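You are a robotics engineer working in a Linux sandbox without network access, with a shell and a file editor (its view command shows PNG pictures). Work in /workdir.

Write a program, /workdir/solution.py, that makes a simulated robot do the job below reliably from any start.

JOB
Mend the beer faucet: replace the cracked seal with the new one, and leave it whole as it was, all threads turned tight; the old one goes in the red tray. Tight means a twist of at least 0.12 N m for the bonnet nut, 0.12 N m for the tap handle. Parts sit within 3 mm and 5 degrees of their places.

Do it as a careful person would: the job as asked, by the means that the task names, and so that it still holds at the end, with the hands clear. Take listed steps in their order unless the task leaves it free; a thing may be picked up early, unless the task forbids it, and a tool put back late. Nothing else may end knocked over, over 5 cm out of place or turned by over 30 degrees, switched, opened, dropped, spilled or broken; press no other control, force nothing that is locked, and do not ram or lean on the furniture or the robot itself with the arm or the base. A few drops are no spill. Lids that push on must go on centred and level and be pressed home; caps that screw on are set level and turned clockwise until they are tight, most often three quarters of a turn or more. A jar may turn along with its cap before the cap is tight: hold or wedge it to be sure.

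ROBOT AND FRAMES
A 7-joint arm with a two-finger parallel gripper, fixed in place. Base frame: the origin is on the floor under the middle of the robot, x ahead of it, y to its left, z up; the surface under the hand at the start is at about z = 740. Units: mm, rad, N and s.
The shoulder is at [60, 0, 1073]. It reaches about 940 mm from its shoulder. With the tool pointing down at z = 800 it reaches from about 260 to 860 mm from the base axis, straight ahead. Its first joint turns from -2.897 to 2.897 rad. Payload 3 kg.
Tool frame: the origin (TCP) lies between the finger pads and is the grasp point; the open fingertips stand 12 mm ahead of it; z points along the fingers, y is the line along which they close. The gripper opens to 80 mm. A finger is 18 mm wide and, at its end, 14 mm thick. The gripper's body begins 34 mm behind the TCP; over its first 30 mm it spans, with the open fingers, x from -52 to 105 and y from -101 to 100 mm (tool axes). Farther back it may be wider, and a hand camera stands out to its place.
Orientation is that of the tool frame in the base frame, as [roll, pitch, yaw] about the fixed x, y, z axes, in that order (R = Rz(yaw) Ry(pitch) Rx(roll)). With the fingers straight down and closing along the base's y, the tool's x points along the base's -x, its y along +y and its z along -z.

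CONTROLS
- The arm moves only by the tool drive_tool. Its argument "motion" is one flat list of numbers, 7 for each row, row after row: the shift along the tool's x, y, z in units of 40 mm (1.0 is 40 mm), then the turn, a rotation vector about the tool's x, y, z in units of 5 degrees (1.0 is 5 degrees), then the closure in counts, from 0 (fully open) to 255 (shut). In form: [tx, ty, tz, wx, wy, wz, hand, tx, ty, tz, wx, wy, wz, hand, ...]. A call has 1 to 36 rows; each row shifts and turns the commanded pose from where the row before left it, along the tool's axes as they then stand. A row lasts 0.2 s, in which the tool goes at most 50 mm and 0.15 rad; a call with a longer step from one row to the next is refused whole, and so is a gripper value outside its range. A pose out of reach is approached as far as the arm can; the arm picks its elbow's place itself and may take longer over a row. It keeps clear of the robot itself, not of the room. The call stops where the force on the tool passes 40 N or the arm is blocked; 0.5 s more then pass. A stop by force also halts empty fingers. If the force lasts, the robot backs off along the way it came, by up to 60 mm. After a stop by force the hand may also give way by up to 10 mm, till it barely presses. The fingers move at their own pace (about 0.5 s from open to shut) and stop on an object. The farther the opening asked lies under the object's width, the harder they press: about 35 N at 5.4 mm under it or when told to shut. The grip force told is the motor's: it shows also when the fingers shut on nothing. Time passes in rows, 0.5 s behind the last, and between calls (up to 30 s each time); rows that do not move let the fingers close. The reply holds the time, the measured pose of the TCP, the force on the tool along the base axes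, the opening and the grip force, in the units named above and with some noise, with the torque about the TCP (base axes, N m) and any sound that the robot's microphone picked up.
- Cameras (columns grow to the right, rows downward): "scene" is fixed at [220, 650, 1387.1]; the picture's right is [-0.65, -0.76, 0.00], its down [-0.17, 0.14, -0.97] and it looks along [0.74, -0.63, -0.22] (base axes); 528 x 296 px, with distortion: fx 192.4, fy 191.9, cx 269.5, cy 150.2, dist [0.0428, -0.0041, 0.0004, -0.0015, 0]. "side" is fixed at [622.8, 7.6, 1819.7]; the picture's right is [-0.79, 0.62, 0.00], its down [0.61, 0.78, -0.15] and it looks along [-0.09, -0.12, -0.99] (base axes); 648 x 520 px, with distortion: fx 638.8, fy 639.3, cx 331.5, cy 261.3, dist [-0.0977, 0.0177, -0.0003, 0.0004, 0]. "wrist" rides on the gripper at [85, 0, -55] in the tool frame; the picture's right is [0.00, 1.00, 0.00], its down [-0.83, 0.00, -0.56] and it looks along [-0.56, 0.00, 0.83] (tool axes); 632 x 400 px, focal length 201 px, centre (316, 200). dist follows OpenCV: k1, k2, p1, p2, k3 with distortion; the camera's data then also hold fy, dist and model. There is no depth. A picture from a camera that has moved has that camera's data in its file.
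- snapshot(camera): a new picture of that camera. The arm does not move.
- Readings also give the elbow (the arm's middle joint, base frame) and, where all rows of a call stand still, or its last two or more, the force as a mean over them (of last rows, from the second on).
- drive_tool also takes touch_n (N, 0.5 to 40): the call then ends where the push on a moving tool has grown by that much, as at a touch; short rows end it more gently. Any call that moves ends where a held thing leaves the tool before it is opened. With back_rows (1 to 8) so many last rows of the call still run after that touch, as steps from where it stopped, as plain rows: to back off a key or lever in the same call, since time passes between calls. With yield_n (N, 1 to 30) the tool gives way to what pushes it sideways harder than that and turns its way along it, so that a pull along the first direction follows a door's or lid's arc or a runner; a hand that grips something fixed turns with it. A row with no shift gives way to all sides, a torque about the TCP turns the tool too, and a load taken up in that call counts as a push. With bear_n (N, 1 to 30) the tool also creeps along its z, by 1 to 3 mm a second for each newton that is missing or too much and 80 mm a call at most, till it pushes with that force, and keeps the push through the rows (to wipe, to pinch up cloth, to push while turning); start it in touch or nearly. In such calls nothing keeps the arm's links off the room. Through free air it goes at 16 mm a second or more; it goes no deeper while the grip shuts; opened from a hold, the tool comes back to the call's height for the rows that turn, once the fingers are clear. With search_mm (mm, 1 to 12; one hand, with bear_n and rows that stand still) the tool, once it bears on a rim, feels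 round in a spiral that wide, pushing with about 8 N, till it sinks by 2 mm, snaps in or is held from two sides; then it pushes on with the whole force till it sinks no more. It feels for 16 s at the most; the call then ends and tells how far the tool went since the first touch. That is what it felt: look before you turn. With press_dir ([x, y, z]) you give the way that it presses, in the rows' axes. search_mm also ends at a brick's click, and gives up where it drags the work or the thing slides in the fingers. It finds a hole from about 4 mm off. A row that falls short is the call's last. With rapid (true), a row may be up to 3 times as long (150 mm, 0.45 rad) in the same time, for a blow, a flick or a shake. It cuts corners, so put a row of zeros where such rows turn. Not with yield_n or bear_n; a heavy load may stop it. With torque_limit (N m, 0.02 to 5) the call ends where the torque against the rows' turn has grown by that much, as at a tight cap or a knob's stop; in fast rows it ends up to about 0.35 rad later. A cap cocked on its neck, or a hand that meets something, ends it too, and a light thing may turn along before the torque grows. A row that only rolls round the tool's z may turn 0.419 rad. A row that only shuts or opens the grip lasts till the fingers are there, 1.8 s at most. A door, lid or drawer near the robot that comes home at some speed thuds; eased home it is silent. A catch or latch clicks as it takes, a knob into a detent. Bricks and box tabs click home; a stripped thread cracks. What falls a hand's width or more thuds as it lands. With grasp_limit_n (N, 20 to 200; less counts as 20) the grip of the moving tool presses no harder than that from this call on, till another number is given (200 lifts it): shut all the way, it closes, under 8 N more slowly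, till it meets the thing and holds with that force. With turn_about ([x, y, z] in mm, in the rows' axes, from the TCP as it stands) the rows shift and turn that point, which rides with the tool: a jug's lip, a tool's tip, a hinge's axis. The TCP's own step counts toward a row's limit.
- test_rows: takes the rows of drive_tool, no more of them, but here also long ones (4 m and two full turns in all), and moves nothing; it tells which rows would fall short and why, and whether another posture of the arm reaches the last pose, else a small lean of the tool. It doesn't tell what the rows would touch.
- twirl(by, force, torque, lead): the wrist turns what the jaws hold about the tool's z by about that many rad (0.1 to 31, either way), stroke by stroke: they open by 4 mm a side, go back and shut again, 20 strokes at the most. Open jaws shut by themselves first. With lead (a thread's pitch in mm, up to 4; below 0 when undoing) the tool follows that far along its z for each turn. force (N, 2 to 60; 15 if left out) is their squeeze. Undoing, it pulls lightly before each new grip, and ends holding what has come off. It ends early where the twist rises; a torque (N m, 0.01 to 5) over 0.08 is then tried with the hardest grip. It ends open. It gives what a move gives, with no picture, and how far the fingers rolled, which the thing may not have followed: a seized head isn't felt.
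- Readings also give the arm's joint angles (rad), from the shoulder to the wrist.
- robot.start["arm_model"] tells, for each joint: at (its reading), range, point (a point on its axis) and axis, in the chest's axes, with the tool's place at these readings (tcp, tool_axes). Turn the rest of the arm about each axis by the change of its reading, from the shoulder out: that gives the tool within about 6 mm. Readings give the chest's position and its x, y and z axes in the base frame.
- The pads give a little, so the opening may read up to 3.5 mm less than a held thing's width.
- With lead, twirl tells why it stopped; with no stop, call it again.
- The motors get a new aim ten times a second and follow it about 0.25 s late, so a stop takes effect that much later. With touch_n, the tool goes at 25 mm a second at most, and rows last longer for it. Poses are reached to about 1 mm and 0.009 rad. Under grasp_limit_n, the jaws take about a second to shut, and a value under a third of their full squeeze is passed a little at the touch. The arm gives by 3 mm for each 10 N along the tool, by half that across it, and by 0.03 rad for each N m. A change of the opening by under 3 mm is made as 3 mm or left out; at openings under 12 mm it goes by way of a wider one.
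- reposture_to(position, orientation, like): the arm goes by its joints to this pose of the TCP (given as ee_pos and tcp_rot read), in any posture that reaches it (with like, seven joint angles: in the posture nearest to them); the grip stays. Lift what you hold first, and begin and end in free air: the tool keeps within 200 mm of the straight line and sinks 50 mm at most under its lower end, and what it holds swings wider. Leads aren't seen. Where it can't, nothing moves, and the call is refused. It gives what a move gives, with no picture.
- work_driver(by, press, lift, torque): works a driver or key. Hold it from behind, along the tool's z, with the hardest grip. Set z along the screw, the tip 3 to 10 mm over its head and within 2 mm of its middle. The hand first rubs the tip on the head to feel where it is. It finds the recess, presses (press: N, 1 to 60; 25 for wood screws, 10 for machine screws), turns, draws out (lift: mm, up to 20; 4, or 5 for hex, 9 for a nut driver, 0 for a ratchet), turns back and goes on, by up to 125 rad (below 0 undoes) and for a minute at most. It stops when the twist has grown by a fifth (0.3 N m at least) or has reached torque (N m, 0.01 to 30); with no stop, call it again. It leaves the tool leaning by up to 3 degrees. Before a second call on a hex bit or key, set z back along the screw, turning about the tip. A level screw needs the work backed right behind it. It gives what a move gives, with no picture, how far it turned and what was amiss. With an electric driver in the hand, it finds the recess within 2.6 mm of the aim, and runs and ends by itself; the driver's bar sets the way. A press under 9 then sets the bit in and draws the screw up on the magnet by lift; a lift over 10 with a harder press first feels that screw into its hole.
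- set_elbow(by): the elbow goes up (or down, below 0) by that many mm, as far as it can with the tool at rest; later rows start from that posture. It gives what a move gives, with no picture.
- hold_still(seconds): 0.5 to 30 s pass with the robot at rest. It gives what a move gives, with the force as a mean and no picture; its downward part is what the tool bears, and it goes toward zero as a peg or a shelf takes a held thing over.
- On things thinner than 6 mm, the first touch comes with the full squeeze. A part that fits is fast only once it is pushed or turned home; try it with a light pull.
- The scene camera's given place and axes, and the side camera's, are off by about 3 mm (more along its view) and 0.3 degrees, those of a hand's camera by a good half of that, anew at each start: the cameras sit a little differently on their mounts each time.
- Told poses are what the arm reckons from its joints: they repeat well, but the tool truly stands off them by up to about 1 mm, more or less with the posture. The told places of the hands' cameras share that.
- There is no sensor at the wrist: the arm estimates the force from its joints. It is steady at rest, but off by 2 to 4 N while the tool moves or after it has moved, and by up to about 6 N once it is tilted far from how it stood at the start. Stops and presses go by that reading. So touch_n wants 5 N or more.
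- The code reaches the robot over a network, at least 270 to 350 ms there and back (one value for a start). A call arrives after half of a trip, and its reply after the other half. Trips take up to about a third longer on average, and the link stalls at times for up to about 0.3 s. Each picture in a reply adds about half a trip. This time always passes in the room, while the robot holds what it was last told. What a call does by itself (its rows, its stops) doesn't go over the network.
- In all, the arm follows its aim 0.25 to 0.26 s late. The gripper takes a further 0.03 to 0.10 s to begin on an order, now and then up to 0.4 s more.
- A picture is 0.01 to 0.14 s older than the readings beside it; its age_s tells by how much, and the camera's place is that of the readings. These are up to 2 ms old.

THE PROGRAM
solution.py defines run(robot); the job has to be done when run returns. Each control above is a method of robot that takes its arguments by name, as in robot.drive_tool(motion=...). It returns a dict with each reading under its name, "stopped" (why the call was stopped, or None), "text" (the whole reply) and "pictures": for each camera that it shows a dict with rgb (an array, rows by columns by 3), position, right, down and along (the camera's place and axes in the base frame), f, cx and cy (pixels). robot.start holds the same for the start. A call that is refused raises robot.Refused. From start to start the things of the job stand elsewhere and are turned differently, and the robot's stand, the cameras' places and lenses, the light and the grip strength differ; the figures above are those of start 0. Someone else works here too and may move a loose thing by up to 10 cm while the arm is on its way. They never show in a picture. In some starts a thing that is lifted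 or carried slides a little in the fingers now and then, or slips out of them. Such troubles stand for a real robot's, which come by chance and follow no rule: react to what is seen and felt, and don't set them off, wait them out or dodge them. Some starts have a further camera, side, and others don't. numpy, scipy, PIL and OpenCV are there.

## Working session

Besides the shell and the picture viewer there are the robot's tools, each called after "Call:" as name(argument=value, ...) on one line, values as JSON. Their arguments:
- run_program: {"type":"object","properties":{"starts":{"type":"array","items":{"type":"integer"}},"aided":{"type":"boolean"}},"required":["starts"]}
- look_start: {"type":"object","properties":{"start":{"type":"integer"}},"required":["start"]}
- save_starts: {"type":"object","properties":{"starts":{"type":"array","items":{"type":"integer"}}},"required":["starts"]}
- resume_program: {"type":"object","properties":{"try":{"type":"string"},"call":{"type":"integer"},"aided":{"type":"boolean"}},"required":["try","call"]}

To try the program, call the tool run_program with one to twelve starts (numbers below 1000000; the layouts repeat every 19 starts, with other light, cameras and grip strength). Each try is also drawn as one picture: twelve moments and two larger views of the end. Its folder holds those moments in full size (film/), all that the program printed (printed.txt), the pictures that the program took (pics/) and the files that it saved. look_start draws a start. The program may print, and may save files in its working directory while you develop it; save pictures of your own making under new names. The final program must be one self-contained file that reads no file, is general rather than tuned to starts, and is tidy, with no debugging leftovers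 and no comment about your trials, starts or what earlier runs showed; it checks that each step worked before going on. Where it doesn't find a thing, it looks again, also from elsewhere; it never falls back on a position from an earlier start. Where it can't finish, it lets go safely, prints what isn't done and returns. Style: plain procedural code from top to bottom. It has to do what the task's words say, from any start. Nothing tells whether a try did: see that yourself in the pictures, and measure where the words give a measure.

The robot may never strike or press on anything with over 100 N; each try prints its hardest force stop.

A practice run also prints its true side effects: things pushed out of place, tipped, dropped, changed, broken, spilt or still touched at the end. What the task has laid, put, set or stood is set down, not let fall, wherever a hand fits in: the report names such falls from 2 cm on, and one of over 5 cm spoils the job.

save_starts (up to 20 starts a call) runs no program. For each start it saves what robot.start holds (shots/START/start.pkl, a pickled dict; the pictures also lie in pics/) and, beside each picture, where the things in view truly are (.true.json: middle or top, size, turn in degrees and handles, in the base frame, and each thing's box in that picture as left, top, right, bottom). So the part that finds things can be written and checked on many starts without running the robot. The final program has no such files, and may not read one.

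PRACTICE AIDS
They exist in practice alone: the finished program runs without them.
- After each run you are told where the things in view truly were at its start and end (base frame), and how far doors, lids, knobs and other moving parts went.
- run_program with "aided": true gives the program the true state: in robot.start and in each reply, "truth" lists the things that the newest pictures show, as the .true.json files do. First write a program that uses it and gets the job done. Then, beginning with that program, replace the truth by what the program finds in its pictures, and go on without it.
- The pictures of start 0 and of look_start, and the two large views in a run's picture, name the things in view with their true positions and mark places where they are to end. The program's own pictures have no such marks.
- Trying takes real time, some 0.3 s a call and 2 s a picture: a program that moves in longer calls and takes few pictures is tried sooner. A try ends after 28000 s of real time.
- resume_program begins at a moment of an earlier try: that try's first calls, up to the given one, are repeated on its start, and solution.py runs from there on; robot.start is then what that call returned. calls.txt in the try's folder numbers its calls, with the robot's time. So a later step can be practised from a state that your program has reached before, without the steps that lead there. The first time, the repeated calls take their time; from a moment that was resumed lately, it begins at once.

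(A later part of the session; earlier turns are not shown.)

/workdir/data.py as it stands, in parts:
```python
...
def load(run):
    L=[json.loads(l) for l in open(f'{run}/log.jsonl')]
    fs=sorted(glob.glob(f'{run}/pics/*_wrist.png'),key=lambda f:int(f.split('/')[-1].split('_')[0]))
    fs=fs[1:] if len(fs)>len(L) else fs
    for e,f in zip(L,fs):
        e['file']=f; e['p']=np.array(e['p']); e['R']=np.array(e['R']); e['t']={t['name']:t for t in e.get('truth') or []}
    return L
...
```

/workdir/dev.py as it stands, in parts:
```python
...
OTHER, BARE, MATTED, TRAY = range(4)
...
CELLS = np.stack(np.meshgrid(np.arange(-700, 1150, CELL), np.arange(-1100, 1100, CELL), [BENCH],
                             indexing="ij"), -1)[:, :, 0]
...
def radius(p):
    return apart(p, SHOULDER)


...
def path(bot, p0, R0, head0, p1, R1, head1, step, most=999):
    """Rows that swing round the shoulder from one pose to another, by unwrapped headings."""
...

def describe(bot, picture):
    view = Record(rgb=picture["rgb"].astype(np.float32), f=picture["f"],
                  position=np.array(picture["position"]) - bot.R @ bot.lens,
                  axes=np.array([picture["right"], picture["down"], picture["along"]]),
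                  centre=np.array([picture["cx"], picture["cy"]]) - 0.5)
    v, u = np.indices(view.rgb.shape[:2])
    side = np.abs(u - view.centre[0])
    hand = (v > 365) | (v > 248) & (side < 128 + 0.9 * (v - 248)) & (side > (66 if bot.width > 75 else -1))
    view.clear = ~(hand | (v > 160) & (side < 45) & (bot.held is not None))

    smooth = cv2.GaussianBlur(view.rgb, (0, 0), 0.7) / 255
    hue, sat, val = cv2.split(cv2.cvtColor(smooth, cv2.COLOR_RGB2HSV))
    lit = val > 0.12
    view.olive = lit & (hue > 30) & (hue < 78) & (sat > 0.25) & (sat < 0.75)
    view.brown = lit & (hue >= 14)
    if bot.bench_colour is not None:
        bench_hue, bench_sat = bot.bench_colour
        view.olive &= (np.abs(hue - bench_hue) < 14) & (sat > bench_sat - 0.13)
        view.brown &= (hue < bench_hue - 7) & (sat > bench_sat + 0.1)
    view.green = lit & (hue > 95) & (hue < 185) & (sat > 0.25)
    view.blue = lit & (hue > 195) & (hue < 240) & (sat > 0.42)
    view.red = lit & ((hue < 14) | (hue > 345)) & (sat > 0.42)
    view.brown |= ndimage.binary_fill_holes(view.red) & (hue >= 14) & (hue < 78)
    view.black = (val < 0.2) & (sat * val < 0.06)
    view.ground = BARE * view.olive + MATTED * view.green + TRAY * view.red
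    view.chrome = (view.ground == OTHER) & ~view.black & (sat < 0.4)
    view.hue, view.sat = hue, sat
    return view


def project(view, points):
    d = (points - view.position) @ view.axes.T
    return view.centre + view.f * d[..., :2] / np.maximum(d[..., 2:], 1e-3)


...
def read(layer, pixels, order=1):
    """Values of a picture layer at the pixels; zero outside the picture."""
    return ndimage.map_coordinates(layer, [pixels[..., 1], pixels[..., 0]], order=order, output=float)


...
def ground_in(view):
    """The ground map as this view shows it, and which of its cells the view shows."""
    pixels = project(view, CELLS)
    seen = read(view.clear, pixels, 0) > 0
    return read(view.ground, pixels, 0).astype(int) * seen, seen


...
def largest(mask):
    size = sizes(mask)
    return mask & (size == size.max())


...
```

```bash
cd /workdir && sed -n 520,900p dev.py
```

```text
    for detour in [[], dip] + OVER_MAST + [dip + way for way in OVER_MAST]:
        poses = [start] + [(polar(angle, r, z), facing(head, lean), head)
                           for angle, r, z, head, lean in detour + [(side, 500, 1190, side, -0.2)]]
        legs = list(zip(poses, poses[1:]))
        rows = [one for begin, end in legs for one in path(bot, *begin, *end, 35.0, 36 // len(legs))]
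        if "would fall short" not in bot.robot.test_rows(motion=[float(x) for one in rows for x in one]):
            if detour: say("route", len(detour), detour[-1])  #DEV
            for begin, end in legs:
                drive(bot, path(bot, bot.p, bot.R, wrap(heading(bot.R), begin[2]), *end, 35.0))
            return
    raise Trouble("there is no way from the start to the bench")


def survey(bot, middle):
    """Three views from high over the bench."""
    bot.opening = 80
    rise(bot, HIGH)
    views = []
    for angle in np.minimum(middle + np.array([0.33, 0, -0.33]), 1.7):
        move(bot, polar(angle, 590, 1130), facing(angle, -0.3))
        views.append(look(bot, "survey"))
    return views


def map_bench(bot, views):
    votes = np.array([ground_in(view)[0] for view in views])
    bot.ground = np.array([(votes == label).sum(0) * (label != OTHER) for label in range(4)]).argmax(0)
    bot.surveyed = bot.ground.copy()
    agreed = (votes != OTHER).sum(0) >= 2
    bot.bench = convex(largest(ndimage.binary_opening(ndimage.binary_closing(agreed), iterations=4)))


def spot_handle(bot, views):
    """Where a black upright of the handle's size stands at the faucet's height, or None."""
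    feet = CELLS[bot.bench] + (HANDLE.seat - BENCH) * UP
    core = feet[:, None] + np.arange(24, 72, 6)[:, None] * UP
    scores = []
    for view in views:
        toward = feet - view.position
        aside = 21 * unit(np.arctan2(toward[:, 1], toward[:, 0]) + np.pi / 2)[:, None]
        black = (view.black & view.clear).astype(float)
        inner, left, right = (read(black, project(view, core + d)).mean(1) for d in (0, aside, -aside))
        scores.append(inner - (left + right) / 2)
    score = np.sum(scores, 0)
    log("  handle score", score.max() if len(score) else None)  #DEV
    return feet[score.argmax()] if len(feet) and score.max() > 1.2 else None


def centre_on_handle(bot, foot):
    """Views the handle from three sides, which gives both its axis and the camera's offset."""
    move(bot, at(foot, HIGH + 40), facing(bearing(foot)))
    foot, match = fit(look(bot, "above"), HANDLE, foot, 16)
    if match < 0.6:
        return False
    equations, readings = [], []
    for turn in (2.9, 1.35, -0.2):
        move(bot, foot + (HANDLE.height + HOVER) * UP, facing(bearing(foot) + turn))
        found, match = fit(look(bot, "ring"), HANDLE, foot)
        if match < 0.6:
            return False
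        equations.append(np.hstack([np.eye(2), bot.R[:2, :2]]))
        readings.append(found[:2])
    equations, readings = np.vstack(equations), np.hstack(readings)
    solution = np.linalg.lstsq(equations, readings, rcond=None)[0]
    say("ring", solution, np.abs(equations @ solution - readings).max())  #DEV
    if np.abs(equations @ solution - readings).max() > 1.0:
        return False
    bot.axis, bot.lens = at(solution, 0), bot.lens + at(solution[2:], 0)
    return True


def find_front(bot):
    """The heading from which the faucet is seen side on, spout to the left, by the edges of its plate."""
    half, start, end, _ = FAUCET[0]
    heads = np.radians(np.arange(360))
    scores = 0
    for margin in (-8, -4, 4, 8):
        edge = [(-half - margin, y, 0) for y in np.linspace(start, end, 30)]
        edge += [(x, y, 0) for x in np.linspace(-half, half, 15) for y in (start - margin, end + margin)]
        points = bot.axis + np.array(edge) @ spin(-heads[:, None] * UP)
        scores = scores + np.sign(margin) * (bot.ground[cell_of(points)] != OTHER).mean(1)
    return wrap(heads[scores.argmax()], bearing(bot.axis))


def find_faucet(bot):
    leave_start(bot)
    first = bearing(bot.p)
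    for angle in np.clip(first + np.array([0, -0.8, 0.5, -1.6, 0]), -2.0, 1.7):
        move(bot, polar(angle, 500, 1190), facing(angle, -0.2))
        bot.bench_colour = None
        view = look(bot, "first")
        bare = (ground_in(view)[0] == BARE) & (radius(CELLS) > 250) & (radius(CELLS) < 1000)
        bare = largest(ndimage.binary_opening(ndimage.binary_closing(bare), iterations=6))
        if bare.sum() * CELL ** 2 < 200 ** 2:
            continue
        pixels = project(view, CELLS[bare])
        bot.bench_colour = np.median(read(view.hue, pixels, 0)), np.median(read(view.sat, pixels, 0))
        views = survey(bot, bearing(CELLS[convex(bare)].mean(0)))
        map_bench(bot, views)
        foot = spot_handle(bot, views)
        if foot is not None and centre_on_handle(bot, foot):
            views = survey(bot, bearing(bot.axis) - 0.08)
            map_bench(bot, views)
            bot.front = find_front(bot)
            log("front", bot.front - bearing(bot.axis))  #DEV
            seals = [p for view in views for p in blobs(bot, view, NEW_SEAL)]
            if seals:
                bot.places[NEW_SEAL.name] = seals[len(seals) // 2]
            return
        rise(bot, 1130)
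    raise Trouble("the faucet was not found")


def sight_stem(bot):
    """Measures the bare stem's place anew, since the faucet stands loose and shifts a little.

    Its top may glare, so only its sides are trusted, and three lines of sight are crossed."""
    bot.opening = 80
    for lost in (False, False, True, False):
        if lost:
            transit(bot, at(bot.axis, HIGH), facing(bot.front))
            bot.axis = at(fit(look(bot, "stem wide"), STEM, at(bot.axis, STEM_TOP), 110)[0], 0)
        normals, offsets = [], []
        for turn in (-0.5, 0.55, 0):
            transit(bot, at(bot.axis, STEM_TOP + TIP + 6), facing(bot.front + turn))
            view = look(bot, "stem")
            found, match = fit(view, STEM, at(bot.axis, STEM_TOP), 8)
            across = np.cross(UP, found - view.position)[:2] / apart(found, view.position)
            if match > 0.5:
                normals.append(across)
                offsets.append(across @ found[:2])
        if len(normals) > 1:
            axis = at(np.linalg.lstsq(normals, offsets, rcond=None)[0], 0)
            say("axis", axis - bot.axis, len(normals), np.abs(normals @ axis[:2] - offsets).max())  #DEV
            if np.abs(normals @ axis[:2] - offsets).max() < 0.6:
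                shift, bot.axis = apart(axis, bot.axis), axis
                if shift < (5 if len(normals) == 3 else 1.5):
                    return
    raise Trouble("the faucet's stem was not found")


# ---------------------------------------------------------------- room on the bench

def relief(bot, without):
    """Heights over the bench of all that stands on it, without one of the loose parts."""
    ahead, left = ((CELLS - bot.axis) @ unit(bot.front + turn) for turn in (0, np.pi / 2))
    faucet = np.max([height * ((np.abs(ahead) < half) & (left > start) & (left < end))
                     for half, start, end, height in FAUCET], 0)
    heights = np.where(faucet > 0, faucet, LEVELS[np.where(bot.ground == OTHER, bot.surveyed, bot.ground)])
    tray = convex(largest((bot.ground == TRAY) & bot.bench))
    heights[tray] = np.where(room(~tray)[tray] < 14, 25, LEVELS[TRAY])
    things = (bot.ground == OTHER) & (room(~bot.bench) > 16) & (room(faucet > 0) > 8) & ~tray
    # What has come since the survey is sized by itself, or a part that has fallen against a thing would join it.
    surveyed = sizes(ndimage.binary_opening(things & (bot.surveyed == OTHER))) * CELL ** 2 > 3000
    heights[surveyed | (sizes(ndimage.binary_opening(things & ~surveyed)) * CELL ** 2 > 5000)] = 40
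    leaflet = largest(surveyed & behind_faucet(bot, CELLS))
    if leaflet.any():
        depth = ahead - ahead[leaflet].min()
        foot = left[leaflet & (depth < 40)]
        slope = (depth >= 0) & (left >= foot.min()) & (left <= foot.max())
        heights[slope] = 20 * np.ceil(np.clip(depth[slope] / 11, 2, 14))
    for part in (HANDLE, NUT, OLD_SEAL, NEW_SEAL):
        if part is not without and part.name in bot.places:
            heights[apart(CELLS, bot.places[part.name]) < part.width / 2 + 3] += part.height
    return heights


def hand_shape(lean, opening):
    """Points on the underside of the fingers, gripper, camera and wrist, from the TCP, at heading 0."""
    points = [(x, side * (opening / 2 + y), z) for x in (-9, 9) for side in (-1, 1)
              for y, z in ((0, 7), (14, 7), (26, -22))]
    points += [(x, y, -34) for x in (-28, 0, 28) for y in np.linspace(-101, 101, 15)]
    points += [(x, y, -38) for x in (-52, 50, 70, 88, 105) for y in (-20, 0, 20)]
    points += [(x, y, z) for x, z in ((110, -70), (88, -125), (88, -165)) for y in (-20, 0, 20)]
    points += [55 * unit(angle) + z * UP for angle in np.arange(0, 6.2, 0.35) for z in (-100, -170, -240)]
    return np.array(points) @ facing(0, lean).T


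def gauge(bot, part):
    """Gives a function that rates headings for the hand at a place, in all of some poses (height, lean).

    The rating is the gap left to the things round the part, less what strains the arm or has failed."""
    land = relief(bot, part)
    levels = np.unique(land)
    gaps = [np.minimum(room(land >= level), 25) - np.minimum(room(land < level), 50) for level in levels]
    gaps = np.array(gaps + [np.full(land.shape, 25)])

    def rate(place, headings, poses):
        shape = np.vstack([hand_shape(lean, part.width + 18) + height * UP for height, lean in poses])
        points = place[..., None, :] + shape @ spin(-headings[:, None] * UP)
        heights = points[..., 2] - BENCH
        gap = gaps[(np.searchsorted(levels, heights - 3), *cell_of(points))]
        tips, rest = (np.where(which, gap, 25).min(1) for which in (heights < 25, heights >= 25))
        turns = wrap(headings - bearing(place), 0.9)
        wrists = np.array([radius(place - 210 * np.sin(lean) * unit(headings)) for _, lean in poses])
        stretch = np.maximum(np.abs(wrists - 535) - 225, 0).max(0)
        strain = 2 * np.abs(turns) + 60 * (np.abs(turns - 1) > 2.4) + 3 * stretch
        failed = sum((apart(p, place) < 15) * (np.abs(wrap(headings - tried)) < 0.45) for p, tried in bot.bumps)
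        return gap.min(1) + 6 * np.minimum(tips - 7, 0) + 3 * np.minimum(rest - 8, 0) - strain - 60 * failed
    return rate


def levels_round(bot, place, part, distance):
    return relief(bot, part)[cell_of(place + distance * unit(np.linspace(0, 2 * np.pi, 25)))]


def on_ground(bot, place, part):
    """The place at the height of what a part there lies on."""
    around = levels_round(bot, place, part, part.width / 2 + 9)
    return at(place, BENCH + min(np.median(around), FAUCET[0][3]))


def hand_pose(bot, part, place, height, way=None, leans=(0.0, 0.12, 0.24, 0.35)):
    """The heading, lean and offset that keep the hand clearest of what is round a part on the bench.

    A part that lies along a way is best gripped across it, and the handle anywhere along its length."""
    headings = bearing(place) + TURNS if way is None else way + np.arange(0, 6.2, np.pi / 24)
    along = unit(headings if way is None else np.full_like(headings, way))
    askew = 0 if way is None else 1.5 * part.height * np.abs(np.sin(headings - way))
    offsets = {0: 0, -5: 8, 5: 8, **({-25: 12, -48: 16} if part is HANDLE and way is not None else {})}
    rate = gauge(bot, part)
    choices = []
    for lean in leans:
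        for offset, cost in offsets.items():
            ratings = rate(place + offset * along, headings, [(height, lean)]) - askew - 50 * lean - cost
            choices.append((ratings.max(), ratings.argmax(), lean, offset))
    _, best, lean, offset = max(choices)
    log("  heading", wrap(headings[best] - bearing(place), 0.9), lean, offset, _)  #DEV
    return headings[best], lean, offset * along[best]


def free_places(bot, part, poses):
    """Flat places with room for the hand in the poses, as (place, heading), the safest for the part first."""
    rate = gauge(bot, part)
    flat = np.maximum(room(bot.ground != BARE), room(bot.ground != MATTED)) > 32
    usable = flat & bot.bench & (np.abs(radius(CELLS) - 530) < 210) & (bearing(CELLS) < 1.6)
    spacing = np.minimum(room((bot.ground == TRAY) & bot.bench) + 80, 160)
    for name, place in bot.places.items():
        spacing = np.minimum(spacing, apart(CELLS, place) + (0 if HANDLE.name in (name, part.name) else 70))
    score = spacing + np.minimum(room(~bot.bench), 150) - 0.1 * apart(CELLS, bot.axis)
    score -= 80 * behind_faucet(bot, CELLS)
    for place in (CELLS + LEVELS[bot.ground, None] * UP)[usable][np.argsort(-score[usable])][::3]:
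        ratings = rate(place, bearing(place) + TURNS, poses)
        if ratings.max() > 16:
            yield place, bearing(place) + TURNS[ratings.argmax()]


# ---------------------------------------------------------------- loose parts

def look_down_on(bot, place, tag=""):
    z = OVER_LEAFLET if behind_faucet(bot, place) else carry_height(bot.held) if bot.held else HIGH
    transit(bot, polar(bearing(place), np.clip(radius(place) + (30 if bot.held else 0), 360, 750), z),
            facing(bearing(place)))
    view = look(bot, tag)
    update_ground(bot, view)
    return view


def seek(bot, part, false_leads):
    """Finds a loose part: from over its last place, else from all round the faucet."""
    bot.opening = 80
    last = bot.places.get(part.name, bot.axis - 120 * unit(bot.front))
    around = [bot.axis + r * unit(bot.front + turn)
              for r, turn in ((170, np.pi), (170, 1.9), (170, -1.9), (310, 1.8), (310, -1.8))]
    for place in [last] + around:
        for _ in range(3):
            found = [p for p in blobs(bot, look_down_on(bot, place, "high"), part)
                     if all(apart(p, lead) > 15 for lead in false_leads)]
            if not found:
                break
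            nearest = min(found, key=lambda p: apart(p, last))
            if apart(nearest, place) < 40:
                bot.places[part.name] = nearest
                return on_ground(bot, nearest, part)
            place = nearest
    raise Trouble(f"the {part.name} was not found")


def posture(bot, view, part, guess):
    """How the part rests near the guess: ("upright", "upturned", "lying" or None, its foot, its heading)."""
    foot, match = fit(view, part, guess, 14)
    if match < 0.65 and part is not HANDLE:
        foot, match = fit(view, top_edge(part), guess, 14)
    hole, face = (round_about(view, view.rgb.mean(2), foot + part.height * UP, share * part.width)
                  for share in (0.14, 0.34))
    if match > 0.58 and part is NUT:
        # Its top is plain, while its bore glitters.
        return "upturned" if np.abs(np.diff(np.log(face + 30), 2)).mean() > 0.12 else "upright", foot, None
    if match > 0.58 and (part is HANDLE or hole.mean() < 0.55 * np.median(face)):
        return "upright", foot, None
    if part is HANDLE:
        foot, way, match = fit_lying_handle(view, guess)
        return "lying" if match > 0.6 else None, foot, way
    foot, way, match = (guess, *knurls(view, guess)) if part is NUT else fit_on_edge(view, part, guess)
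    if np.cos(way - bot.way) < 0:
        way += np.pi        # its ends look alike, so the way in which it was last tipped decides
    coloured = round_about(view, getattr(view, part.colour), foot + part.width / 2 * UP, part.width / 4).mean()
    return "lying" if match > (0.14 if part is NUT else 0.38) and coloured > 0.25 else None, foot, way


def examine(bot, part, foot, R):
    """The part's posture and a view of it: from close by, or from steeply above if something hides it there.

    Only over an upright part does the hand stay low."""
    above = at(foot - 200 * R[:, 2], bot.p[2])
    move(bot, above, R)
    for _ in range(3):
        approach(bot, foot + part.height * UP - HOVER * R[:, 2], R)
        view = look(bot, "hover")
        state, found, way = posture(bot, view, part, foot)
        log("  posture", state, found, way)  #DEV
        if state != "upright":
            break
        if apart(found, foot) < 4:
            return state, found, way, view
        foot = found
    move(bot, above)
    if state in ("upturned", "lying"):
        return state, found, way, view
    approach(bot, at(foot, STEM_TOP + 2 * TIP), facing(heading(R)))
    view = look(bot, "steep")
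    move(bot, above, R)
    return *posture(bot, view, part, foot), view


def hover_over(bot, part):
    """Brings the open hand over the part, standing it up first if it has fallen.

    Gives its foot, the hand's orientation and offset for gripping it, and the last view."""
    false_leads = [place for name, place in bot.places.items() if name != part.name]
    for _ in range(12):
        guess = seek(bot, part, false_leads)
        head, bot.lean, offset = hand_pose(bot, part, guess, part.grip)
        R = facing(head, bot.lean)
        bot.opening = part.width + 22
        state, foot, way, view = examine(bot, part, guess, R)
        log("  inspected", state, foot, way)  #DEV
        if state == "upright":
            return foot, R, offset, view
        if state is None:
            say("no match at hover", part.name)  #DEV
            false_leads.append(guess)
        else:
            print(f"The {part.name} has fallen over; standing it up.")
            tip_over(bot, part, on_ground(bot, foot, part), way)
            withdraw(bot, HIGH)
    raise Trouble(f"the {part.name} does not stand upright")


def pick(bot, part):
    """Takes a part from the bench."""
    foot, R, offset, view = hover_over(bot, part)
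    to_grip = offset + part.height / 2 * UP - (part.grip - part.height / 2) * R[:, 2]
    bot.opening = part.width + (16 if part.pitch else 6)
    bot.bumps.append((foot, heading(R)))
    ready = foot + to_grip - (part.height - part.grip + TIP + 5) * (R[:, 2] if part.pitch else -UP)
    approach(bot, ready, R)
    settle(bot, ready, R)
    if part.pitch:
        approach(bot, foot + to_grip, R)
    else:
        # A seal is so flat that the fingertips are first set on the ground beside it.
        reach = TIP * np.cos(bot.lean) + FINGER / 2 * np.sin(bot.lean)
        lower(bot, BENCH + reach - 4, 6, 1)
        level = bot.p[2] - reach
        say("level", part.name, level - foot[2], 0)  #DEV
        if abs(level - foot[2]) > 3:
            foot = onto_plane(view, project(view, foot + part.height * UP), level + part.height)
        foot, to_grip = at(foot, level), at(to_grip, reach + 1.5)
    settle(bot, foot + to_grip, R)
    grasp(bot, part)
    bot.bumps.pop()
    bot.in_hand = bot.R.T @ (foot - bot.p) * [1, 0, 1]
    look(bot, "gripped")  #DEV
    move(bot, bot.p + 25 * UP - 40 * at(R[:, 2], 0), step=10)


def set_down(bot, foot, head):
    """Lowers the held part until it stands at the foot given, and lets go of it there."""
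    part = bot.held
    R = facing(head, bot.lean)
```

```bash
cd /workdir && sed -n 900,1290p dev.py
```

```text
    R = facing(head, bot.lean)
    goal = foot - R @ bot.in_hand
    slack = 14 + part.height / 3
    transit(bot, at(goal, bot.p[2]), R)
    approach(bot, goal + (slack + 4) * UP, R)
    touched = lower(bot, goal[2] - 8)
    log("  set", part.name, bot.p - goal, touched)  #DEV
    if not touched or bot.p[2] > goal[2] + slack:
        raise Trouble(f"the {part.name} found no footing")
    rise(bot, foot[2] + TIP + 2.2)      # fingertips that rest on the ground would catch as they open
    jaws(bot, part.width + 20)
    bot.places[part.name] = foot


def choose_place(bot, poses):
    """A free place for the held part, checked from above, and a heading that has room there."""
    bot.places.pop(bot.held.name, None)
    seen = []
    for _ in range(5):
        options = list(islice(free_places(bot, bot.held, poses), 150))
        for place, head in options:
            if any(apart(place, looked_at) < 25 for looked_at in seen):
                log("  spot", place, head - bearing(place))  #DEV
                return place, head
        seen.append(options[0][0] if options else bot.axis + 170 * unit(bot.front + 2 + 0.6 * len(seen)))
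        look_down_on(bot, seen[-1], "spot")
    raise Trouble(f"there is no room for the {bot.held.name}")


def park(bot):
    """Stands the held part on a free stretch of the bench."""
    part = bot.held
    place, head = choose_place(bot, [(part.grip, bot.lean), (part.grip, 0.0)])
    set_down(bot, place, head)
    rise(bot, place[2] + part.height + HOVER, 15)
    look(bot, "set")  #DEV


def swing(part, top_ahead):
    """The hand's poses (height, lean) in which it grips a fallen part and lets go of it turned up.

    The handle is swung all the way; a short part falls the rest of the way by itself."""
    grip = part.width / 2 + 7
    angle = np.pi / 2 if part is HANDLE else FORWARD - BACKWARD
    first, second = (BACKWARD, BACKWARD + angle) if top_ahead else (FORWARD, FORWARD - angle)
    return [(grip, first), (max(0.8 * part.height, grip), second)]


def move_into_open(bot, part, place, way):
    """Lays a fallen part where there is room to tip it over."""
    grip = part.width / 2 + 4
    head, bot.lean, offset = hand_pose(bot, part, place, grip, way)
    top_ahead = way is None or np.cos(head - way) > 0
    R, goal = facing(head, bot.lean), place + offset + grip * UP
    bot.opening = part.width + 16
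    move(bot, at(goal - 200 * R[:, 2], bot.p[2]), R)
    bot.bumps.append((place, head))
    approach(bot, goal - 16 * R[:, 2], R)
    if move(bot, goal, step=2, touch_n=6) or bot.p[2] > goal[2] + 1.5:
        move(bot, bot.p + 2 * UP)
    grasp(bot, part, slack=11)
    bot.bumps.pop()
    bot.in_hand = bot.R.T @ (place - bot.p)
    move(bot, bot.p + 25 * UP - 40 * at(R[:, 2], 0), step=10)
    place, head = choose_place(bot, [(grip, bot.lean)] + swing(part, top_ahead))
    set_down(bot, place, head)
    bot.way = head if top_ahead else head + np.pi
    look(bot, "laid")  #DEV


def tip_over(bot, part, place, way):
    """Turns a fallen part a quarter turn toward upright, or first moves it to where that can be done.

    way is the heading from its foot to its top, or None if it is upside down."""
    rate = gauge(bot, part)
    ahead = bearing(place) + TURNS if way is None else np.array([way])
    choices = [(rating, head, swing(part, top_ahead)) for top_ahead, headings in ((True, ahead), (False, ahead + np.pi))
               for rating, head in zip(rate(place, headings, swing(part, top_ahead)), headings)]
    rating, head, ((grip, first), (height, second)) = max(choices)
    log("  swing", rating, wrap(head - bearing(place), 0.9), first)  #DEV
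    if rating < 8 or np.ptp(levels_round(bot, place, part, 26)) or room(~bot.bench)[cell_of(place)] < 55:
        move_into_open(bot, part, place, way)
        return
    bot.opening = part.width + 24
    move(bot, at(place, bot.p[2]), facing(head))
    bot.bumps.append((place, head))
    approach(bot, place + 90 * UP, facing(head))
    approach(bot, place + (grip + 25) * UP, facing(head, first))
    approach(bot, place + grip * UP, facing(head, first))
    grasp(bot, part)
    bot.bumps.pop()
    look(bot, "leaned")  #DEV
    rise(bot, place[2] + height + 20)
    move(bot, bot.p, facing(head, second))
    look(bot, "swung")  #DEV
    lower(bot, place[2] + grip - 12)
    jaws(bot, part.width + 24)
    look(bot, "tipped")  #DEV
    bot.way = head + np.pi * (second < first)


def tray_middle(bot):
    """The middle of the red tray's floor as the ground map has it, or None."""
    tray = convex(largest(ndimage.binary_closing((bot.ground == TRAY) & bot.bench)))
    return at(CELLS[tray].mean(0), BENCH + LEVELS[TRAY]) if 75 ** 2 < tray.sum() * CELL ** 2 < 150 ** 2 else None


def find_tray(bot):
    middle = tray_middle(bot)
    for turn in (np.pi, -2.0, 2.0, np.pi, -1.6, 1.6):
        place = bot.axis + 220 * unit(bot.front + turn) if middle is None else middle
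        look_down_on(bot, place, "tray")
        middle = tray_middle(bot)
        if middle is not None and apart(middle, place) < 25:
            return middle
    raise Trouble("the red tray was not found")


# ---------------------------------------------------------------- work on the faucet

def shift_axis(bot, point, slack=0.0):
    """Brings the faucet's reckoned place within the slack of a point, along the line in which the fingers close."""
    line = at(bot.R[:, 1], 0)
    offset = (point - bot.axis) @ line
    bot.axis = bot.axis + line * (offset - np.clip(offset, -slack, slack))
    if slack: log("  drawn", offset)  #DEV


def sight_handle(bot):
    """Measures the faucet's place anew by the handle, and tells whether the handle is on it."""
    bot.opening = 80
    transit(bot, at(bot.axis, HANDLE.seat + HANDLE.height + HOVER), facing(bot.front))
    found, match = fit(look(bot, "handle"), HANDLE, at(bot.axis, HANDLE.seat))
    if match > 0.6:
        shift_axis(bot, found)      # only sideways, since a handle that sits high seems shifted along the view
    return match > 0.35


def feel_top(bot, part, force=6):
    """The height of the part's top on the faucet, by the fingertips; None if it is not there."""
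    if not (part is HANDLE and sight_handle(bot)):
        sight_stem(bot)
        if part is HANDLE:
            return None
    top = part.seat + part.height + TIP
    bot.opening = 13
    settle(bot, at(bot.axis, max(top + 19, STEM_TOP + TIP + 4)), facing(bot.front))
    lower(bot, top + 4, 8, 3)
    if not lower(bot, top - 4, force, 0.8):
        return None
    height = bot.p[2] - TIP
    move(bot, at(bot.axis, bot.p[2] + 6))
    say("top", part.name, height - part.seat - part.height)  #DEV
    return height


def unscrew(bot, part, top):
    """Turns the part left, stroke by stroke, until it follows a lift. Gives how high it came."""
    for _ in range(18):
        jaws(bot, part.width + 16)
        drive(bot, roll_rows(bot, ROLL_RIGHT))
        settle(bot, at(bot.axis, top - part.height + part.grip), facing(heading(bot.R)))
        grasp(bot, part)
        start = bot.roll
        drive(bot, roll_rows(bot, ROLL_LEFT))
        top += part.pitch * (start - bot.roll) / (2 * np.pi)
        before = bot.p[2]
        drive(bot, [row(bot, (0, 0, -2))] * 2)
        log("  stroke", top, "rise", bot.p[2] - before)  #DEV
        if bot.p[2] - before > 2.0:
            return top
        drive(bot, [row(bot, (0, 0, 4))])
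    raise Trouble(f"the {part.name} does not come off")


def take_hold(bot, part, travel):
    """Rolls back and grips the part anew, that far over its seat, pressing it down lightly."""
    jaws(bot, part.width + 14)
    drive(bot, roll_rows(bot, ROLL_LEFT))
    move(bot, at(bot.axis, part.seat + part.grip + max(travel, 0)), facing(heading(bot.R)))
    log("  centred", apart(bot.p, bot.axis))  #DEV
    grasp(bot, part)
    shift_axis(bot, bot.p, 1.0)     # the closing fingers draw the hand to where the part is
    drive(bot, [row(bot, (0, 0, 1))])


def tighten(bot, part, travel):
    """Turns the part home in short, slow strokes, and tells whether it has twice stood the proof twist.

    The twist is read as the torque that falls away when the fingers open. It rises and falls as
    they slide round the part's facets, so the strokes differ in length."""
    proofs = 0
    twists = []  #DEV
    for count in (9, 4, 7, 10, 5, 8, 11, 3, 6, 9):
        take_hold(bot, part, travel)
        drive(bot, [row(bot, turn=(0, 0, 0.05))] * count + [row(bot)] * 4)
        loaded = bot.torque
        jaws(bot, part.width + 14)
        drive(bot, [row(bot)] * 4)
        proofs += loaded - bot.torque > PROOF_TWIST
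        twists.append(round(loaded - bot.torque, 2))  #DEV
        if proofs == 2:
            say("twists", part.name, travel, twists)  #DEV
            return True
    say("twists", part.name, travel, twists)  #DEV
    return False


def screw(bot, part, travel):
    """Turns the part right, stroke by stroke, until the torque stops two strokes in a row, and tightens it.

    Such a stop swings the wrist back, which leaves the part a little short of its seat."""
    stops = 0
    while travel > -3 * part.pitch:
        take_hold(bot, part, travel)
        stopped = drive(bot, roll_rows(bot, ROLL_RIGHT), torque_limit=0.3 if travel > -0.5 else 0.24)
        travel -= part.pitch * max(bot.roll - ROLL_LEFT, 0.3) / (2 * np.pi)
        stops = stops + 1 if stopped else 0
        log("  stroke", travel, stopped)  #DEV
        if stops == 2:
            if tighten(bot, part, travel):
                say("tight", part.name, travel)  #DEV
                return
            stops, travel = 0, travel - part.pitch / 2
    raise Trouble(f"the {part.name} does not turn tight")


def take_off(bot, part, top):
    """Frees the part whose top was felt at that height, and lifts it off the stem."""
    bot.tops.setdefault(part.seat, top)
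    if part.pitch:
        bot.travel.setdefault(part.name, unscrew(bot, part, top) - bot.tops[part.seat])
    else:
        jaws(bot, part.width + 18)
        settle(bot, at(bot.axis, max(top - part.height, part.seat) + part.grip), facing(bot.front))
        grasp(bot, part)
    bot.in_hand, bot.lean = part.grip * UP, 0.0
    rise(bot, carry_height(part), 7)


def slide_on(bot, part):
    """Lowers the held part over the stem as far as it goes without turning."""
    R = facing(bearing(bot.axis) if bot.lean else bot.front, bot.lean)
    over = at(bot.axis, STEM_TOP) - R @ bot.in_hand
    depth = STEM_TOP - part.seat - bot.travel.get(part.name, 0)
    move(bot, at(bot.p - 80 * at(bot.R[:, 2], 0), carry_height(part)))
    transit(bot, at(over, carry_height(part)), R)
    look(bot, "over stem")  #DEV
    for _ in range(3):
        if not lower(bot, over[2] + 9, 8, 3):
            settle(bot, over + 9 * UP, R)
            for searches in range(2):
                touched = lower(bot, over[2] - depth - 7, 7)
                say("slide", part.name, bot.p[2] - over[2] + depth, touched)  #DEV
                if touched and bot.p[2] < over[2] - depth + 0.38 * depth + 1:
                    return
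                if not touched or searches or bot.p[2] > over[2] + 4:
                    break
                drive(bot, [row(bot)] * 10, bear_n=8, search_mm=5, press_dir=list(-bot.R[2]))
                if apart(bot.p, over) > 5.5:
                    break       # it has sunk beside the stem
        # It may have slid down in the fingers: setting its rim on the stem's top tells how far.
        rise(bot, max(bot.p[2] + depth, over[2]) + 5, 7)
        move(bot, at(over + part.rim * unit(heading(R)), bot.p[2]))
        if lower(bot, over[2] - 5, 6):
            say("slid", part.name, bot.p[2] - over[2])  #DEV
            over[2] = bot.p[2]
            bot.in_hand = R.T @ (at(bot.axis, STEM_TOP) - over)
        rise(bot, over[2] + 12, 7)
        move(bot, at(over, bot.p[2]))
    raise Trouble(f"the {part.name} does not go onto the stem")


# ---------------------------------------------------------------- the job

def remove(bot, part):
    top = feel_top(bot, part)
    if top is not None:
        take_off(bot, part, top)
        if part.pitch:
            park(bot)
    elif part.seat not in bot.tops:
        raise Trouble(f"the {part.name} was not felt on the faucet")
    elif part.pitch:
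        hover_over(bot, part)       # it has slipped out on the way, so see that it stands on the bench


def lay_in_tray(bot, part):
    if bot.held is None:
        pick(bot, part)
    middle = find_tray(bot)
    set_down(bot, middle, hand_pose(bot, part, middle, part.grip, leans=[bot.lean])[0])
    rise(bot, BENCH + 110)
    if fit(look(bot, "in tray"), part, middle, 25)[1] < 0.6:
        raise Trouble(f"the {part.name} was not seen in the tray")


def put_on(bot, part):
    top = feel_top(bot, part)
    if top is None:
        pick(bot, part)
        slide_on(bot, part)
        del bot.places[part.name]
    if part.pitch:
        screw(bot, part, bot.travel[part.name] if top is None else top - bot.tops[part.seat])
    jaws(bot, part.width + 18)
    top = feel_top(bot, part)
    if top is not None and top > bot.tops[part.seat] + 1.5 and not part.pitch:
        feel_top(bot, part, force=20)
        top = feel_top(bot, part)
    if top is None:
        raise Trouble(f"the {part.name} is not on the faucet")
    if top > bot.tops[part.seat] + 1.5:
        take_off(bot, part, top)
        raise Trouble(f"the {part.name} did not go all the way home")


def clear_hand(bot):
    """Empties the hand and takes it up: a loose part is stood on the bench, a fast one let go."""
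    if bot.in_hand is not None:
        rise(bot, carry_height(bot.held), 10)
        park(bot)
    elif bot.p[2] < HIGH:
        jaws(bot, min(bot.width + 16, 80))
    withdraw(bot, HIGH)


def stand_back(bot):
    if bot.held:
        clear_hand(bot)
    rise(bot, HIGH + 60)


def attempt(bot, words, step, arguments):
    """Tries a step up to five times, with the hand cleared after each failure."""
    for failures in range(6):
        try:
            if failures:
                clear_hand(bot)
            if failures < 5:
                step(bot, *arguments)
                return True
        except (Trouble, bot.robot.Refused) as trouble:
            print(f"Trying to {words}: {trouble}.")
            log("## TROUBLE", trouble)  #DEV
    return False


def new_bot(robot):
    """What the program knows and has measured so far."""
    return Record(
        robot=robot,
        n=0,  #DEV
        opening=80,             # the opening asked of the fingers
        held=None,              # the part between them
        in_hand=None,           # its foot in the tool's axes, if it is loose
        lean=0.0,               # the hand's lean in which it is upright
        lens=np.zeros(3),       # the error of the wrist camera's told place, in the tool's axes
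        bench_colour=None,
        places={},              # where each loose part was last seen or left
        tops={},                # the height of each part's top on the whole faucet, by its seat
        travel={},              # how far each thread had to be undone
        bumps=[],               # places and headings at which the hand has failed
        way=0.0)                # the heading toward which a part was last tipped


def run(robot):
    bot = new_bot(robot)
    note(bot, robot.start)
    steps = [("find the faucet", find_faucet, ()),
             ("take off the tap handle", remove, (HANDLE,)),
             ("take off the bonnet nut", remove, (NUT,)),
             ("take off the cracked seal", remove, (OLD_SEAL,)),
             ("lay the cracked seal in the red tray", lay_in_tray, (OLD_SEAL,)),
             ("fit the new seal", put_on, (NEW_SEAL,)),
             ("screw the bonnet nut tight", put_on, (NUT,)),
             ("screw the tap handle tight", put_on, (HANDLE,))]
    undone = []
    for number, (words, step, arguments) in enumerate(steps):
        if not attempt(bot, words, step, arguments):
            undone.append(words)
            if step is not lay_in_tray:
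                undone += [later for later, _, _ in steps[number + 1:]]
                break
    attempt(bot, "take the hand clear", stand_back, ())
    look(bot, "done")  #DEV
    print("Not done: " + "; ".join(undone) if undone else "The faucet is mended.")
```

View /workdir/runs/080_start743/pics/004_wrist.png

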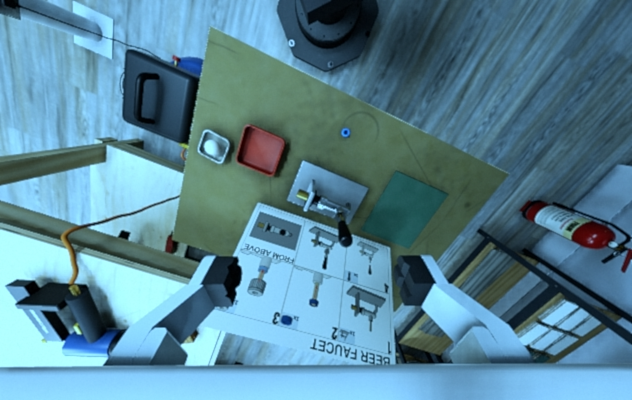

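```bash
cd /workdir && cat > cast.py <<'EOF'
import sys, glob, cv2, numpy as np
from PIL import Image
im=np.array(Image.open('runs/080_start743/pics/004_wrist.png').convert('RGB')).astype(np.float32)
hsv=cv2.cvtColor(cv2.GaussianBlur(im,(0,0),0.7)/255,cv2.COLOR_RGB2HSV)
for n,(x,y) in dict(bench=(300,110),bench2=(440,165),bench3=(210,200),mat=(410,205),tray=(260,150),seal=(343,130),hand=(300,385),hand2=(100,385),leaflet=(300,300),floor=(450,60),plate=(345,190)).items():
    print(n, im[y-2:y+3,x-2:x+3].mean((0,1)).round(), hsv[y-2:y+3,x-2:x+3].mean((0,1)).round(2))
EOF
python3 cast.py; ls shots | wc -l; ls shots/0 shots/0/pics; ls -d runs/* | wc -l
```

```text
bench [ 94. 129. 104.] [137.55   0.27   0.5 ]
bench2 [63. 87. 68.] [131.79   0.28   0.34]
bench3 [108. 150. 125.] [144.45   0.28   0.59]
mat [31. 84. 84.] [179.6    0.63   0.33]
tray [144.  82.  85.] [357.27   0.43   0.56]
seal [ 49. 111. 177.] [209.19   0.71   0.68]
hand [139. 213. 255.] [201.8    0.45   1.  ]
hand2 [139. 212. 255.] [201.87   0.46   1.  ]
leaflet [138. 208. 250.] [202.48   0.45   0.98]
floor [39. 65. 81.] [202.28   0.52   0.32]
plate [ 78. 123. 154.] [204.55   0.5    0.6 ]
118
shots/0:
pics
start.pkl

shots/0/pics:
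000_scene.json
000_scene.png
000_scene.true.json
000_side.json
000_side.png
000_side.true.json
000_wrist.json
000_wrist.png
000_wrist.true.json
304
```

```bash
cd /workdir && cat > cast2.py <<'EOF'
import sys, glob, cv2, numpy as np, re, os
from PIL import Image
seen={}
for d in sorted(glob.glob('runs/*_start*')):
    s=int(d.split('start')[1])
    fs=sorted(glob.glob(d+'/pics/*_wrist.png'))
    if len(fs)>2 and s not in seen: seen[s]=fs
for d in glob.glob('shots/*'):
    s=int(d.split('/')[1])
    if s not in seen: seen[s]=glob.glob(d+'/pics/*_wrist.png')
rows=[]
for s,fs in sorted(seen.items()):
    im=np.array(Image.open(fs[min(1,len(fs)-1)]).convert('RGB')).astype(np.float32)
    b=im[375:398,150:480].reshape(-1,3)
    m=np.median(b,0)
    rows.append((s,*m,m[0]/m[1],m[2]/m[1]))
rows=np.array(rows)
print(len(rows))
o=np.argsort(rows[:,4]/rows[:,5])
np.set_printoptions(suppress=True,precision=2,linewidth=150)
print(rows[o[:15]]); print(rows[o[-10:]]); print(np.percentile(rows[:,1:],[0,5,25,50,75,95,100],axis=0))
EOF
python3 cast2.py
```

```text
274
[[ 743.    136.    209.    255.      0.65    1.22]
 [  16.     95.    110.    122.      0.86    1.11]
 [  13.     82.     91.    105.      0.9     1.15]
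 [2073.     65.     73.     80.      0.89    1.1 ]
 [ 744.    169.    190.    208.      0.89    1.09]
 [ 206.    171.    197.    209.      0.87    1.06]
 [2047.     71.     79.     86.      0.9     1.09]
 [2021.     84.     92.    100.      0.91    1.09]
 [ 513.    167.    183.    197.      0.91    1.08]
 [ 104.    106.    115.    125.      0.92    1.09]
 [ 505.    188.    201.    220.      0.94    1.09]
 [2005.     65.     71.     76.      0.92    1.07]
 [  12.    116.    123.    134.      0.94    1.09]
 [ 304.    198.    216.    227.      0.92    1.05]
 [2059.     89.     95.    102.      0.94    1.07]]
[[1901.     95.     90.     86.      1.06    0.96]
 [ 118.     94.     91.     85.      1.03    0.93]
 [2100.    107.     99.     96.      1.08    0.97]
 [1945.     83.     80.     74.      1.04    0.93]
 [ 731.    184.    173.    162.      1.06    0.94]
 [1967.    114.    107.     99.      1.07    0.93]
 [1948.     97.     90.     84.      1.08    0.93]
 [2092.    118.    109.    101.      1.08    0.93]
 [ 500.    122.    114.    104.      1.07    0.91]
 [ 706.    215.    195.    181.      1.1     0.93]]
[[ 65.    66.    63.     0.65   0.91]
 [ 72.65  74.    74.     0.92   0.95]
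 [ 94.    93.    95.     0.97   0.98]
 [160.   160.   162.     0.99   1.01]
 [191.   192.   195.     1.01   1.03]
 [219.35 219.   229.     1.05   1.08]
 [253.   253.   255.     1.1    1.22]]
```

```bash
cd /workdir && cat > cast3.py <<'EOF'
import sys, glob, cv2, numpy as np, re, os
from PIL import Image
np.set_printoptions(suppress=True,precision=2,linewidth=170)
for d in ['runs/080_start743','runs/080_start744']+glob.glob('runs/*_start206')[:1]+glob.glob('runs/*_start706')[:1]+glob.glob('runs/*_start16')[-1:]:
    fs=sorted(glob.glob(d+'/pics/*_wrist.png'))
    out=[]
    for f in fs[:40:2]:
        im=np.array(Image.open(f).convert('RGB')).astype(np.float32)
        m=np.median(im[375:398,150:480].reshape(-1,3),0)
        out.append((m[1],m[0]/m[1],m[2]/m[1]))
    print(d); print(np.array(out).T)
EOF
python3 cast3.py
python3 - <<'EOF'
from PIL import Image
import numpy as np
ims=[Image.open('/workdir/runs/080_start743/pics/000_%s.png'%c).convert('RGB') for c in ('scene','side','wrist')]
a=np.array(Image.open('/workdir/runs/080_start743/pics/004_wrist.png').convert('RGB')).astype(float)
m=np.median(a[375:398,150:480].reshape(-1,3),0)
ims.append(Image.fromarray(np.clip(a*m[1]/m,0,255).astype(np.uint8)))
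W=Image.new('RGB',(1290,930))
W.paste(ims[0],(0,0));W.paste(ims[1],(640,0));W.paste(ims[2],(0,525));W.paste(ims[3],(640,525))
W.save('/workdir/v/cast.png')
EOF
```

```text
runs/080_start743
[[ 92.   154.   122.   214.   226.   230.   164.   106.   229.   229.   208.   165.   119.  ]
 [  0.62   0.64   0.64   0.65   0.65   0.65   0.64   0.63   0.66   0.66   0.65   0.64   0.64]
 [  1.29   1.26   1.26   1.19   1.13   1.11   1.26   1.26   1.11   1.11   1.22   1.25   1.26]]
runs/080_start744
[[ 89.   200.   182.   171.   128.   189.    82.    71.    79.    66.    67.   103.    95.   120.    75.    73.    97.   129.   131.    76.  ]
 [  0.88   0.89   0.9    0.89   0.91   0.89   0.9    0.87   0.9    0.88   0.88   0.96   0.92   0.9    0.87   0.89   0.91   0.9    0.89   0.87]
 [  1.11   1.1    1.09   1.09   1.09   1.08   1.1    1.08   1.08   1.09   1.06   1.01   1.06   1.08   1.09   1.07   1.06   1.08   1.08   1.08]]
runs/016_start206
[[107.   221.   196.   184.   147.    95.    72.   199.   135.    96.    84.    88.    92.    99.    93.   120.    90.    87.   109.   106.  ]
 [  0.88   0.86   0.87   0.88   0.89   0.88   0.88   0.88   0.89   0.89   0.88   0.89   0.88   0.9    0.98   0.89   0.83   0.82   0.89   0.94]
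 [  1.03   1.06   1.06   1.03   1.01   1.     0.99   1.03   1.     0.99   0.98   0.98   0.98   0.96   0.89   0.98   0.93   0.94   0.99   0.92]]
runs/073_start706
[[ 97.   218.   191.   175.   141.   242.    95.    76.    77.    74.    86.   140.   147.   164.    92.    86.   140.   173.   112.   132.  ]
 [  1.16   1.09   1.09   1.1    1.14   1.05   1.14   1.13   1.16   1.12   1.15   1.15   1.16   1.13   1.12   1.15   1.16   1.13   1.13   1.15]
 [  0.88   0.94   0.93   0.9    0.89   0.94   0.86   0.87   0.82   0.86   0.84   0.85   0.86   0.89   0.86   0.83   0.86   0.88   0.86   0.86]]
```

View /workdir/v/cast.png

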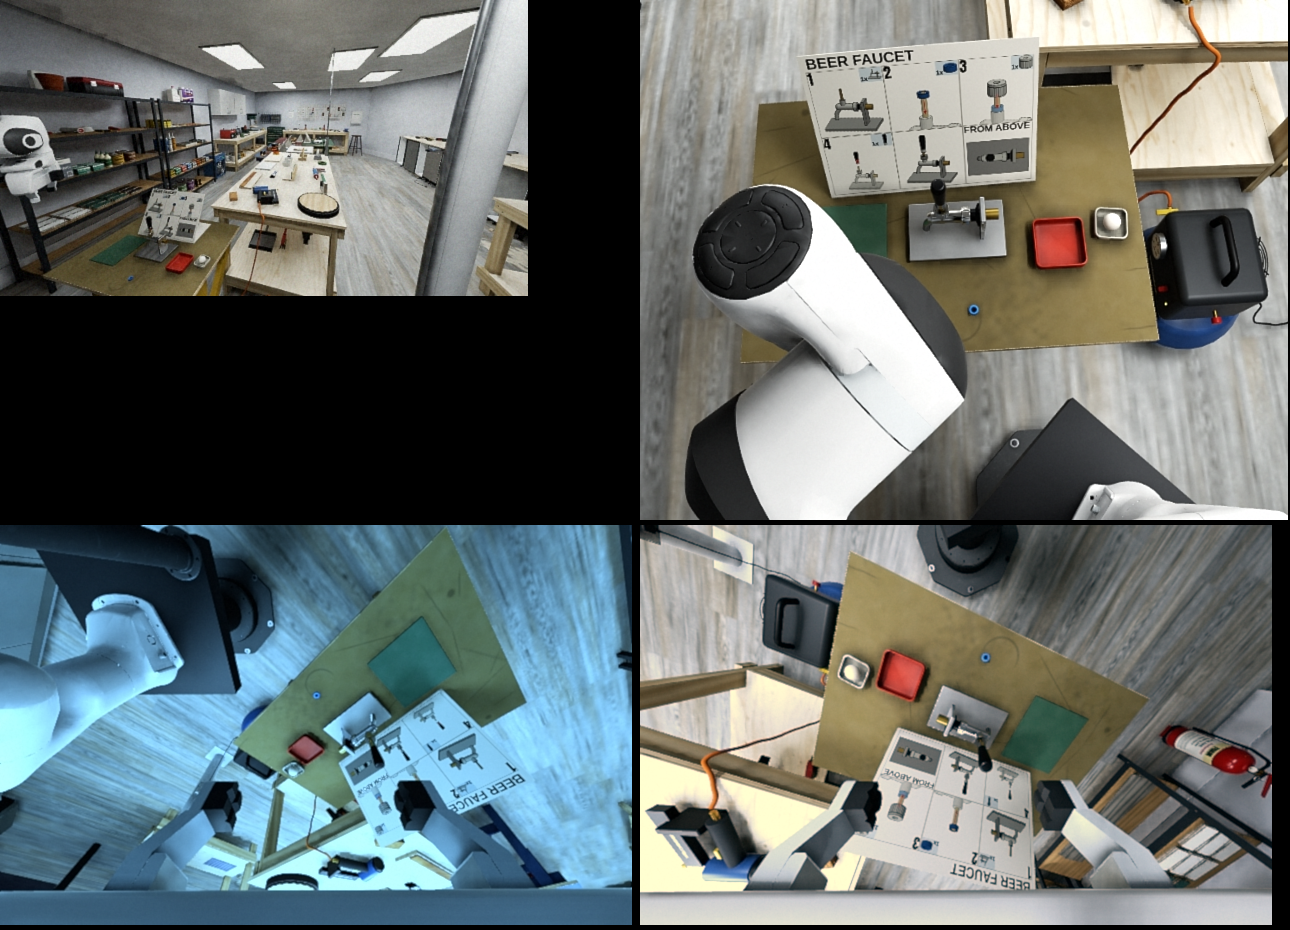

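```bash
cd /workdir && cp dev.py dev_v10.py && python3 - <<'EOF'
s=open('dev.py').read()
s=s.replace('''def describe(bot, picture):
    view = Record(rgb=picture["rgb"].astype(np.float32), f=picture["f"],
''','''def colour_gains(picture):
    """Factors that undo the wrist camera's colour cast, by the gripper's white body at the picture's foot."""
    white = np.median(picture["rgb"][375:398, 150:480], axis=(0, 1)) + 1
    return np.float32(white[1] / white)


def describe(bot, picture):
    view = Record(rgb=np.minimum(picture["rgb"] * bot.gains, 255 * bot.gains.min()), f=picture["f"],
''')
s=s.replace('''        bench_colour=None,
''','''        gains=colour_gains(robot.start["pictures"]["wrist"]),
        bench_colour=None,
''')
open('dev.py','w').write(s)
EOF
cat > cast4.py <<'EOF'
import sys, glob, cv2, numpy as np, re, os, json
from PIL import Image
import dev
from dev import *
dev.log=lambda *a:None
np.set_printoptions(suppress=True,precision=2,linewidth=170)
def pic(f):
    j=json.load(open(f[:-4]+'.json')); j['rgb']=np.array(Image.open(f).convert('RGB')); return j
seen={}
for d in sorted(glob.glob('runs/*_start*')):
    s=int(d.split('start')[1])
    fs=sorted(glob.glob(d+'/pics/*_wrist.png'))
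    if len(fs)>6 and os.path.basename(fs[0]).startswith('000') and os.path.exists(d+'/trace.txt') and 'first' in open(d+'/trace.txt').read(3000): seen[s]=fs
rows=[]
for s,fs in sorted(seen.items()):
    g=colour_gains(pic(fs[0])); r=[s,*g,np.median(pic(fs[0])['rgb'][375:398,150:480].max(2))]
    for gains in (np.ones(3,np.float32),g):
        bot=Record(R=np.eye(3),lens=np.zeros(3),width=80,held=None,bench_colour=None,gains=gains)
        view=describe(bot,pic(fs[1]))
        bare=(ground_in(view)[0]==BARE)&(radius(CELLS)>250)&(radius(CELLS)<1000)
        bare=largest(ndimage.binary_opening(ndimage.binary_closing(bare),iterations=6))
        px=project(view,CELLS[bare])
        r+=[bare.sum()*16/1e4,np.median(read(view.hue,px,0)) if bare.any() else np.nan,np.median(read(view.sat,px,0)) if bare.any() else np.nan]
    rows.append(r)
rows=np.array(rows); np.save('v/cast.npy',rows)
print(len(rows),view.rgb.dtype)
print(np.nanpercentile(rows,[0,2,10,50,90,98,100],axis=0))
print(rows[np.argsort(rows[:,8]/(rows[:,5]+.1))[:6]]);print(rows[np.argsort(rows[:,8]/(rows[:,5]+.1))[-6:]])
EOF
python3 cast4.py
```

```text
101 float32
[[  3.     0.92   1.     0.77  61.     0.    37.33   0.31  11.35  40.44   0.41]
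 [211.     0.93   1.     0.89  69.    11.19  37.66   0.34  11.96  41.04   0.42]
 [236.     0.94   1.     0.92  82.    14.72  39.83   0.38  15.91  41.33   0.43]
 [505.     1.01   1.     0.99 106.    21.73  42.75   0.44  22.01  42.41   0.45]
 [738.     1.07   1.     1.06 159.    27.39  47.09   0.5   26.99  43.73   0.47]
 [746.     1.12   1.     1.08 201.    29.54  54.15   0.51  29.01  45.3    0.48]
 [748.     1.6    1.     1.11 229.    31.72  55.97   0.55  30.76  46.19   0.49]]
[[731.     0.92   1.     1.08  84.    27.39  37.67   0.55  22.5   43.07   0.48]
 [500.     0.93   1.     1.11  98.    18.46  38.9    0.55  16.03  43.     0.47]
 [523.     0.93   1.     1.08 112.    26.61  40.83   0.51  23.3   46.19   0.43]
 [515.     0.94   1.     1.08 100.    28.22  40.51   0.5   25.09  44.55   0.43]
 [529.     1.     1.     1.01  68.    19.71  41.92   0.48  17.58  41.59   0.47]
 [243.     0.94   1.     1.04 141.    28.44  38.27   0.5   26.06  42.32   0.46]]
[[232.     1.08   1.     0.87  94.    18.87  46.13   0.34  21.71  41.23   0.46]
 [744.     1.14   1.     0.9   99.    23.53  55.97   0.31  27.55  41.48   0.45]
 [502.     1.05   1.     0.92 147.    22.32  46.52   0.37  26.27  42.53   0.45]
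 [  3.     1.03   1.     0.93 100.    22.91  42.5    0.43  27.    40.91   0.48]
 [307.     1.06   1.     0.89  83.    22.85  43.21   0.37  26.99  40.44   0.46]
 [743.     1.6    1.     0.77 119.     0.      nan    nan  22.67  41.46   0.46]]
```

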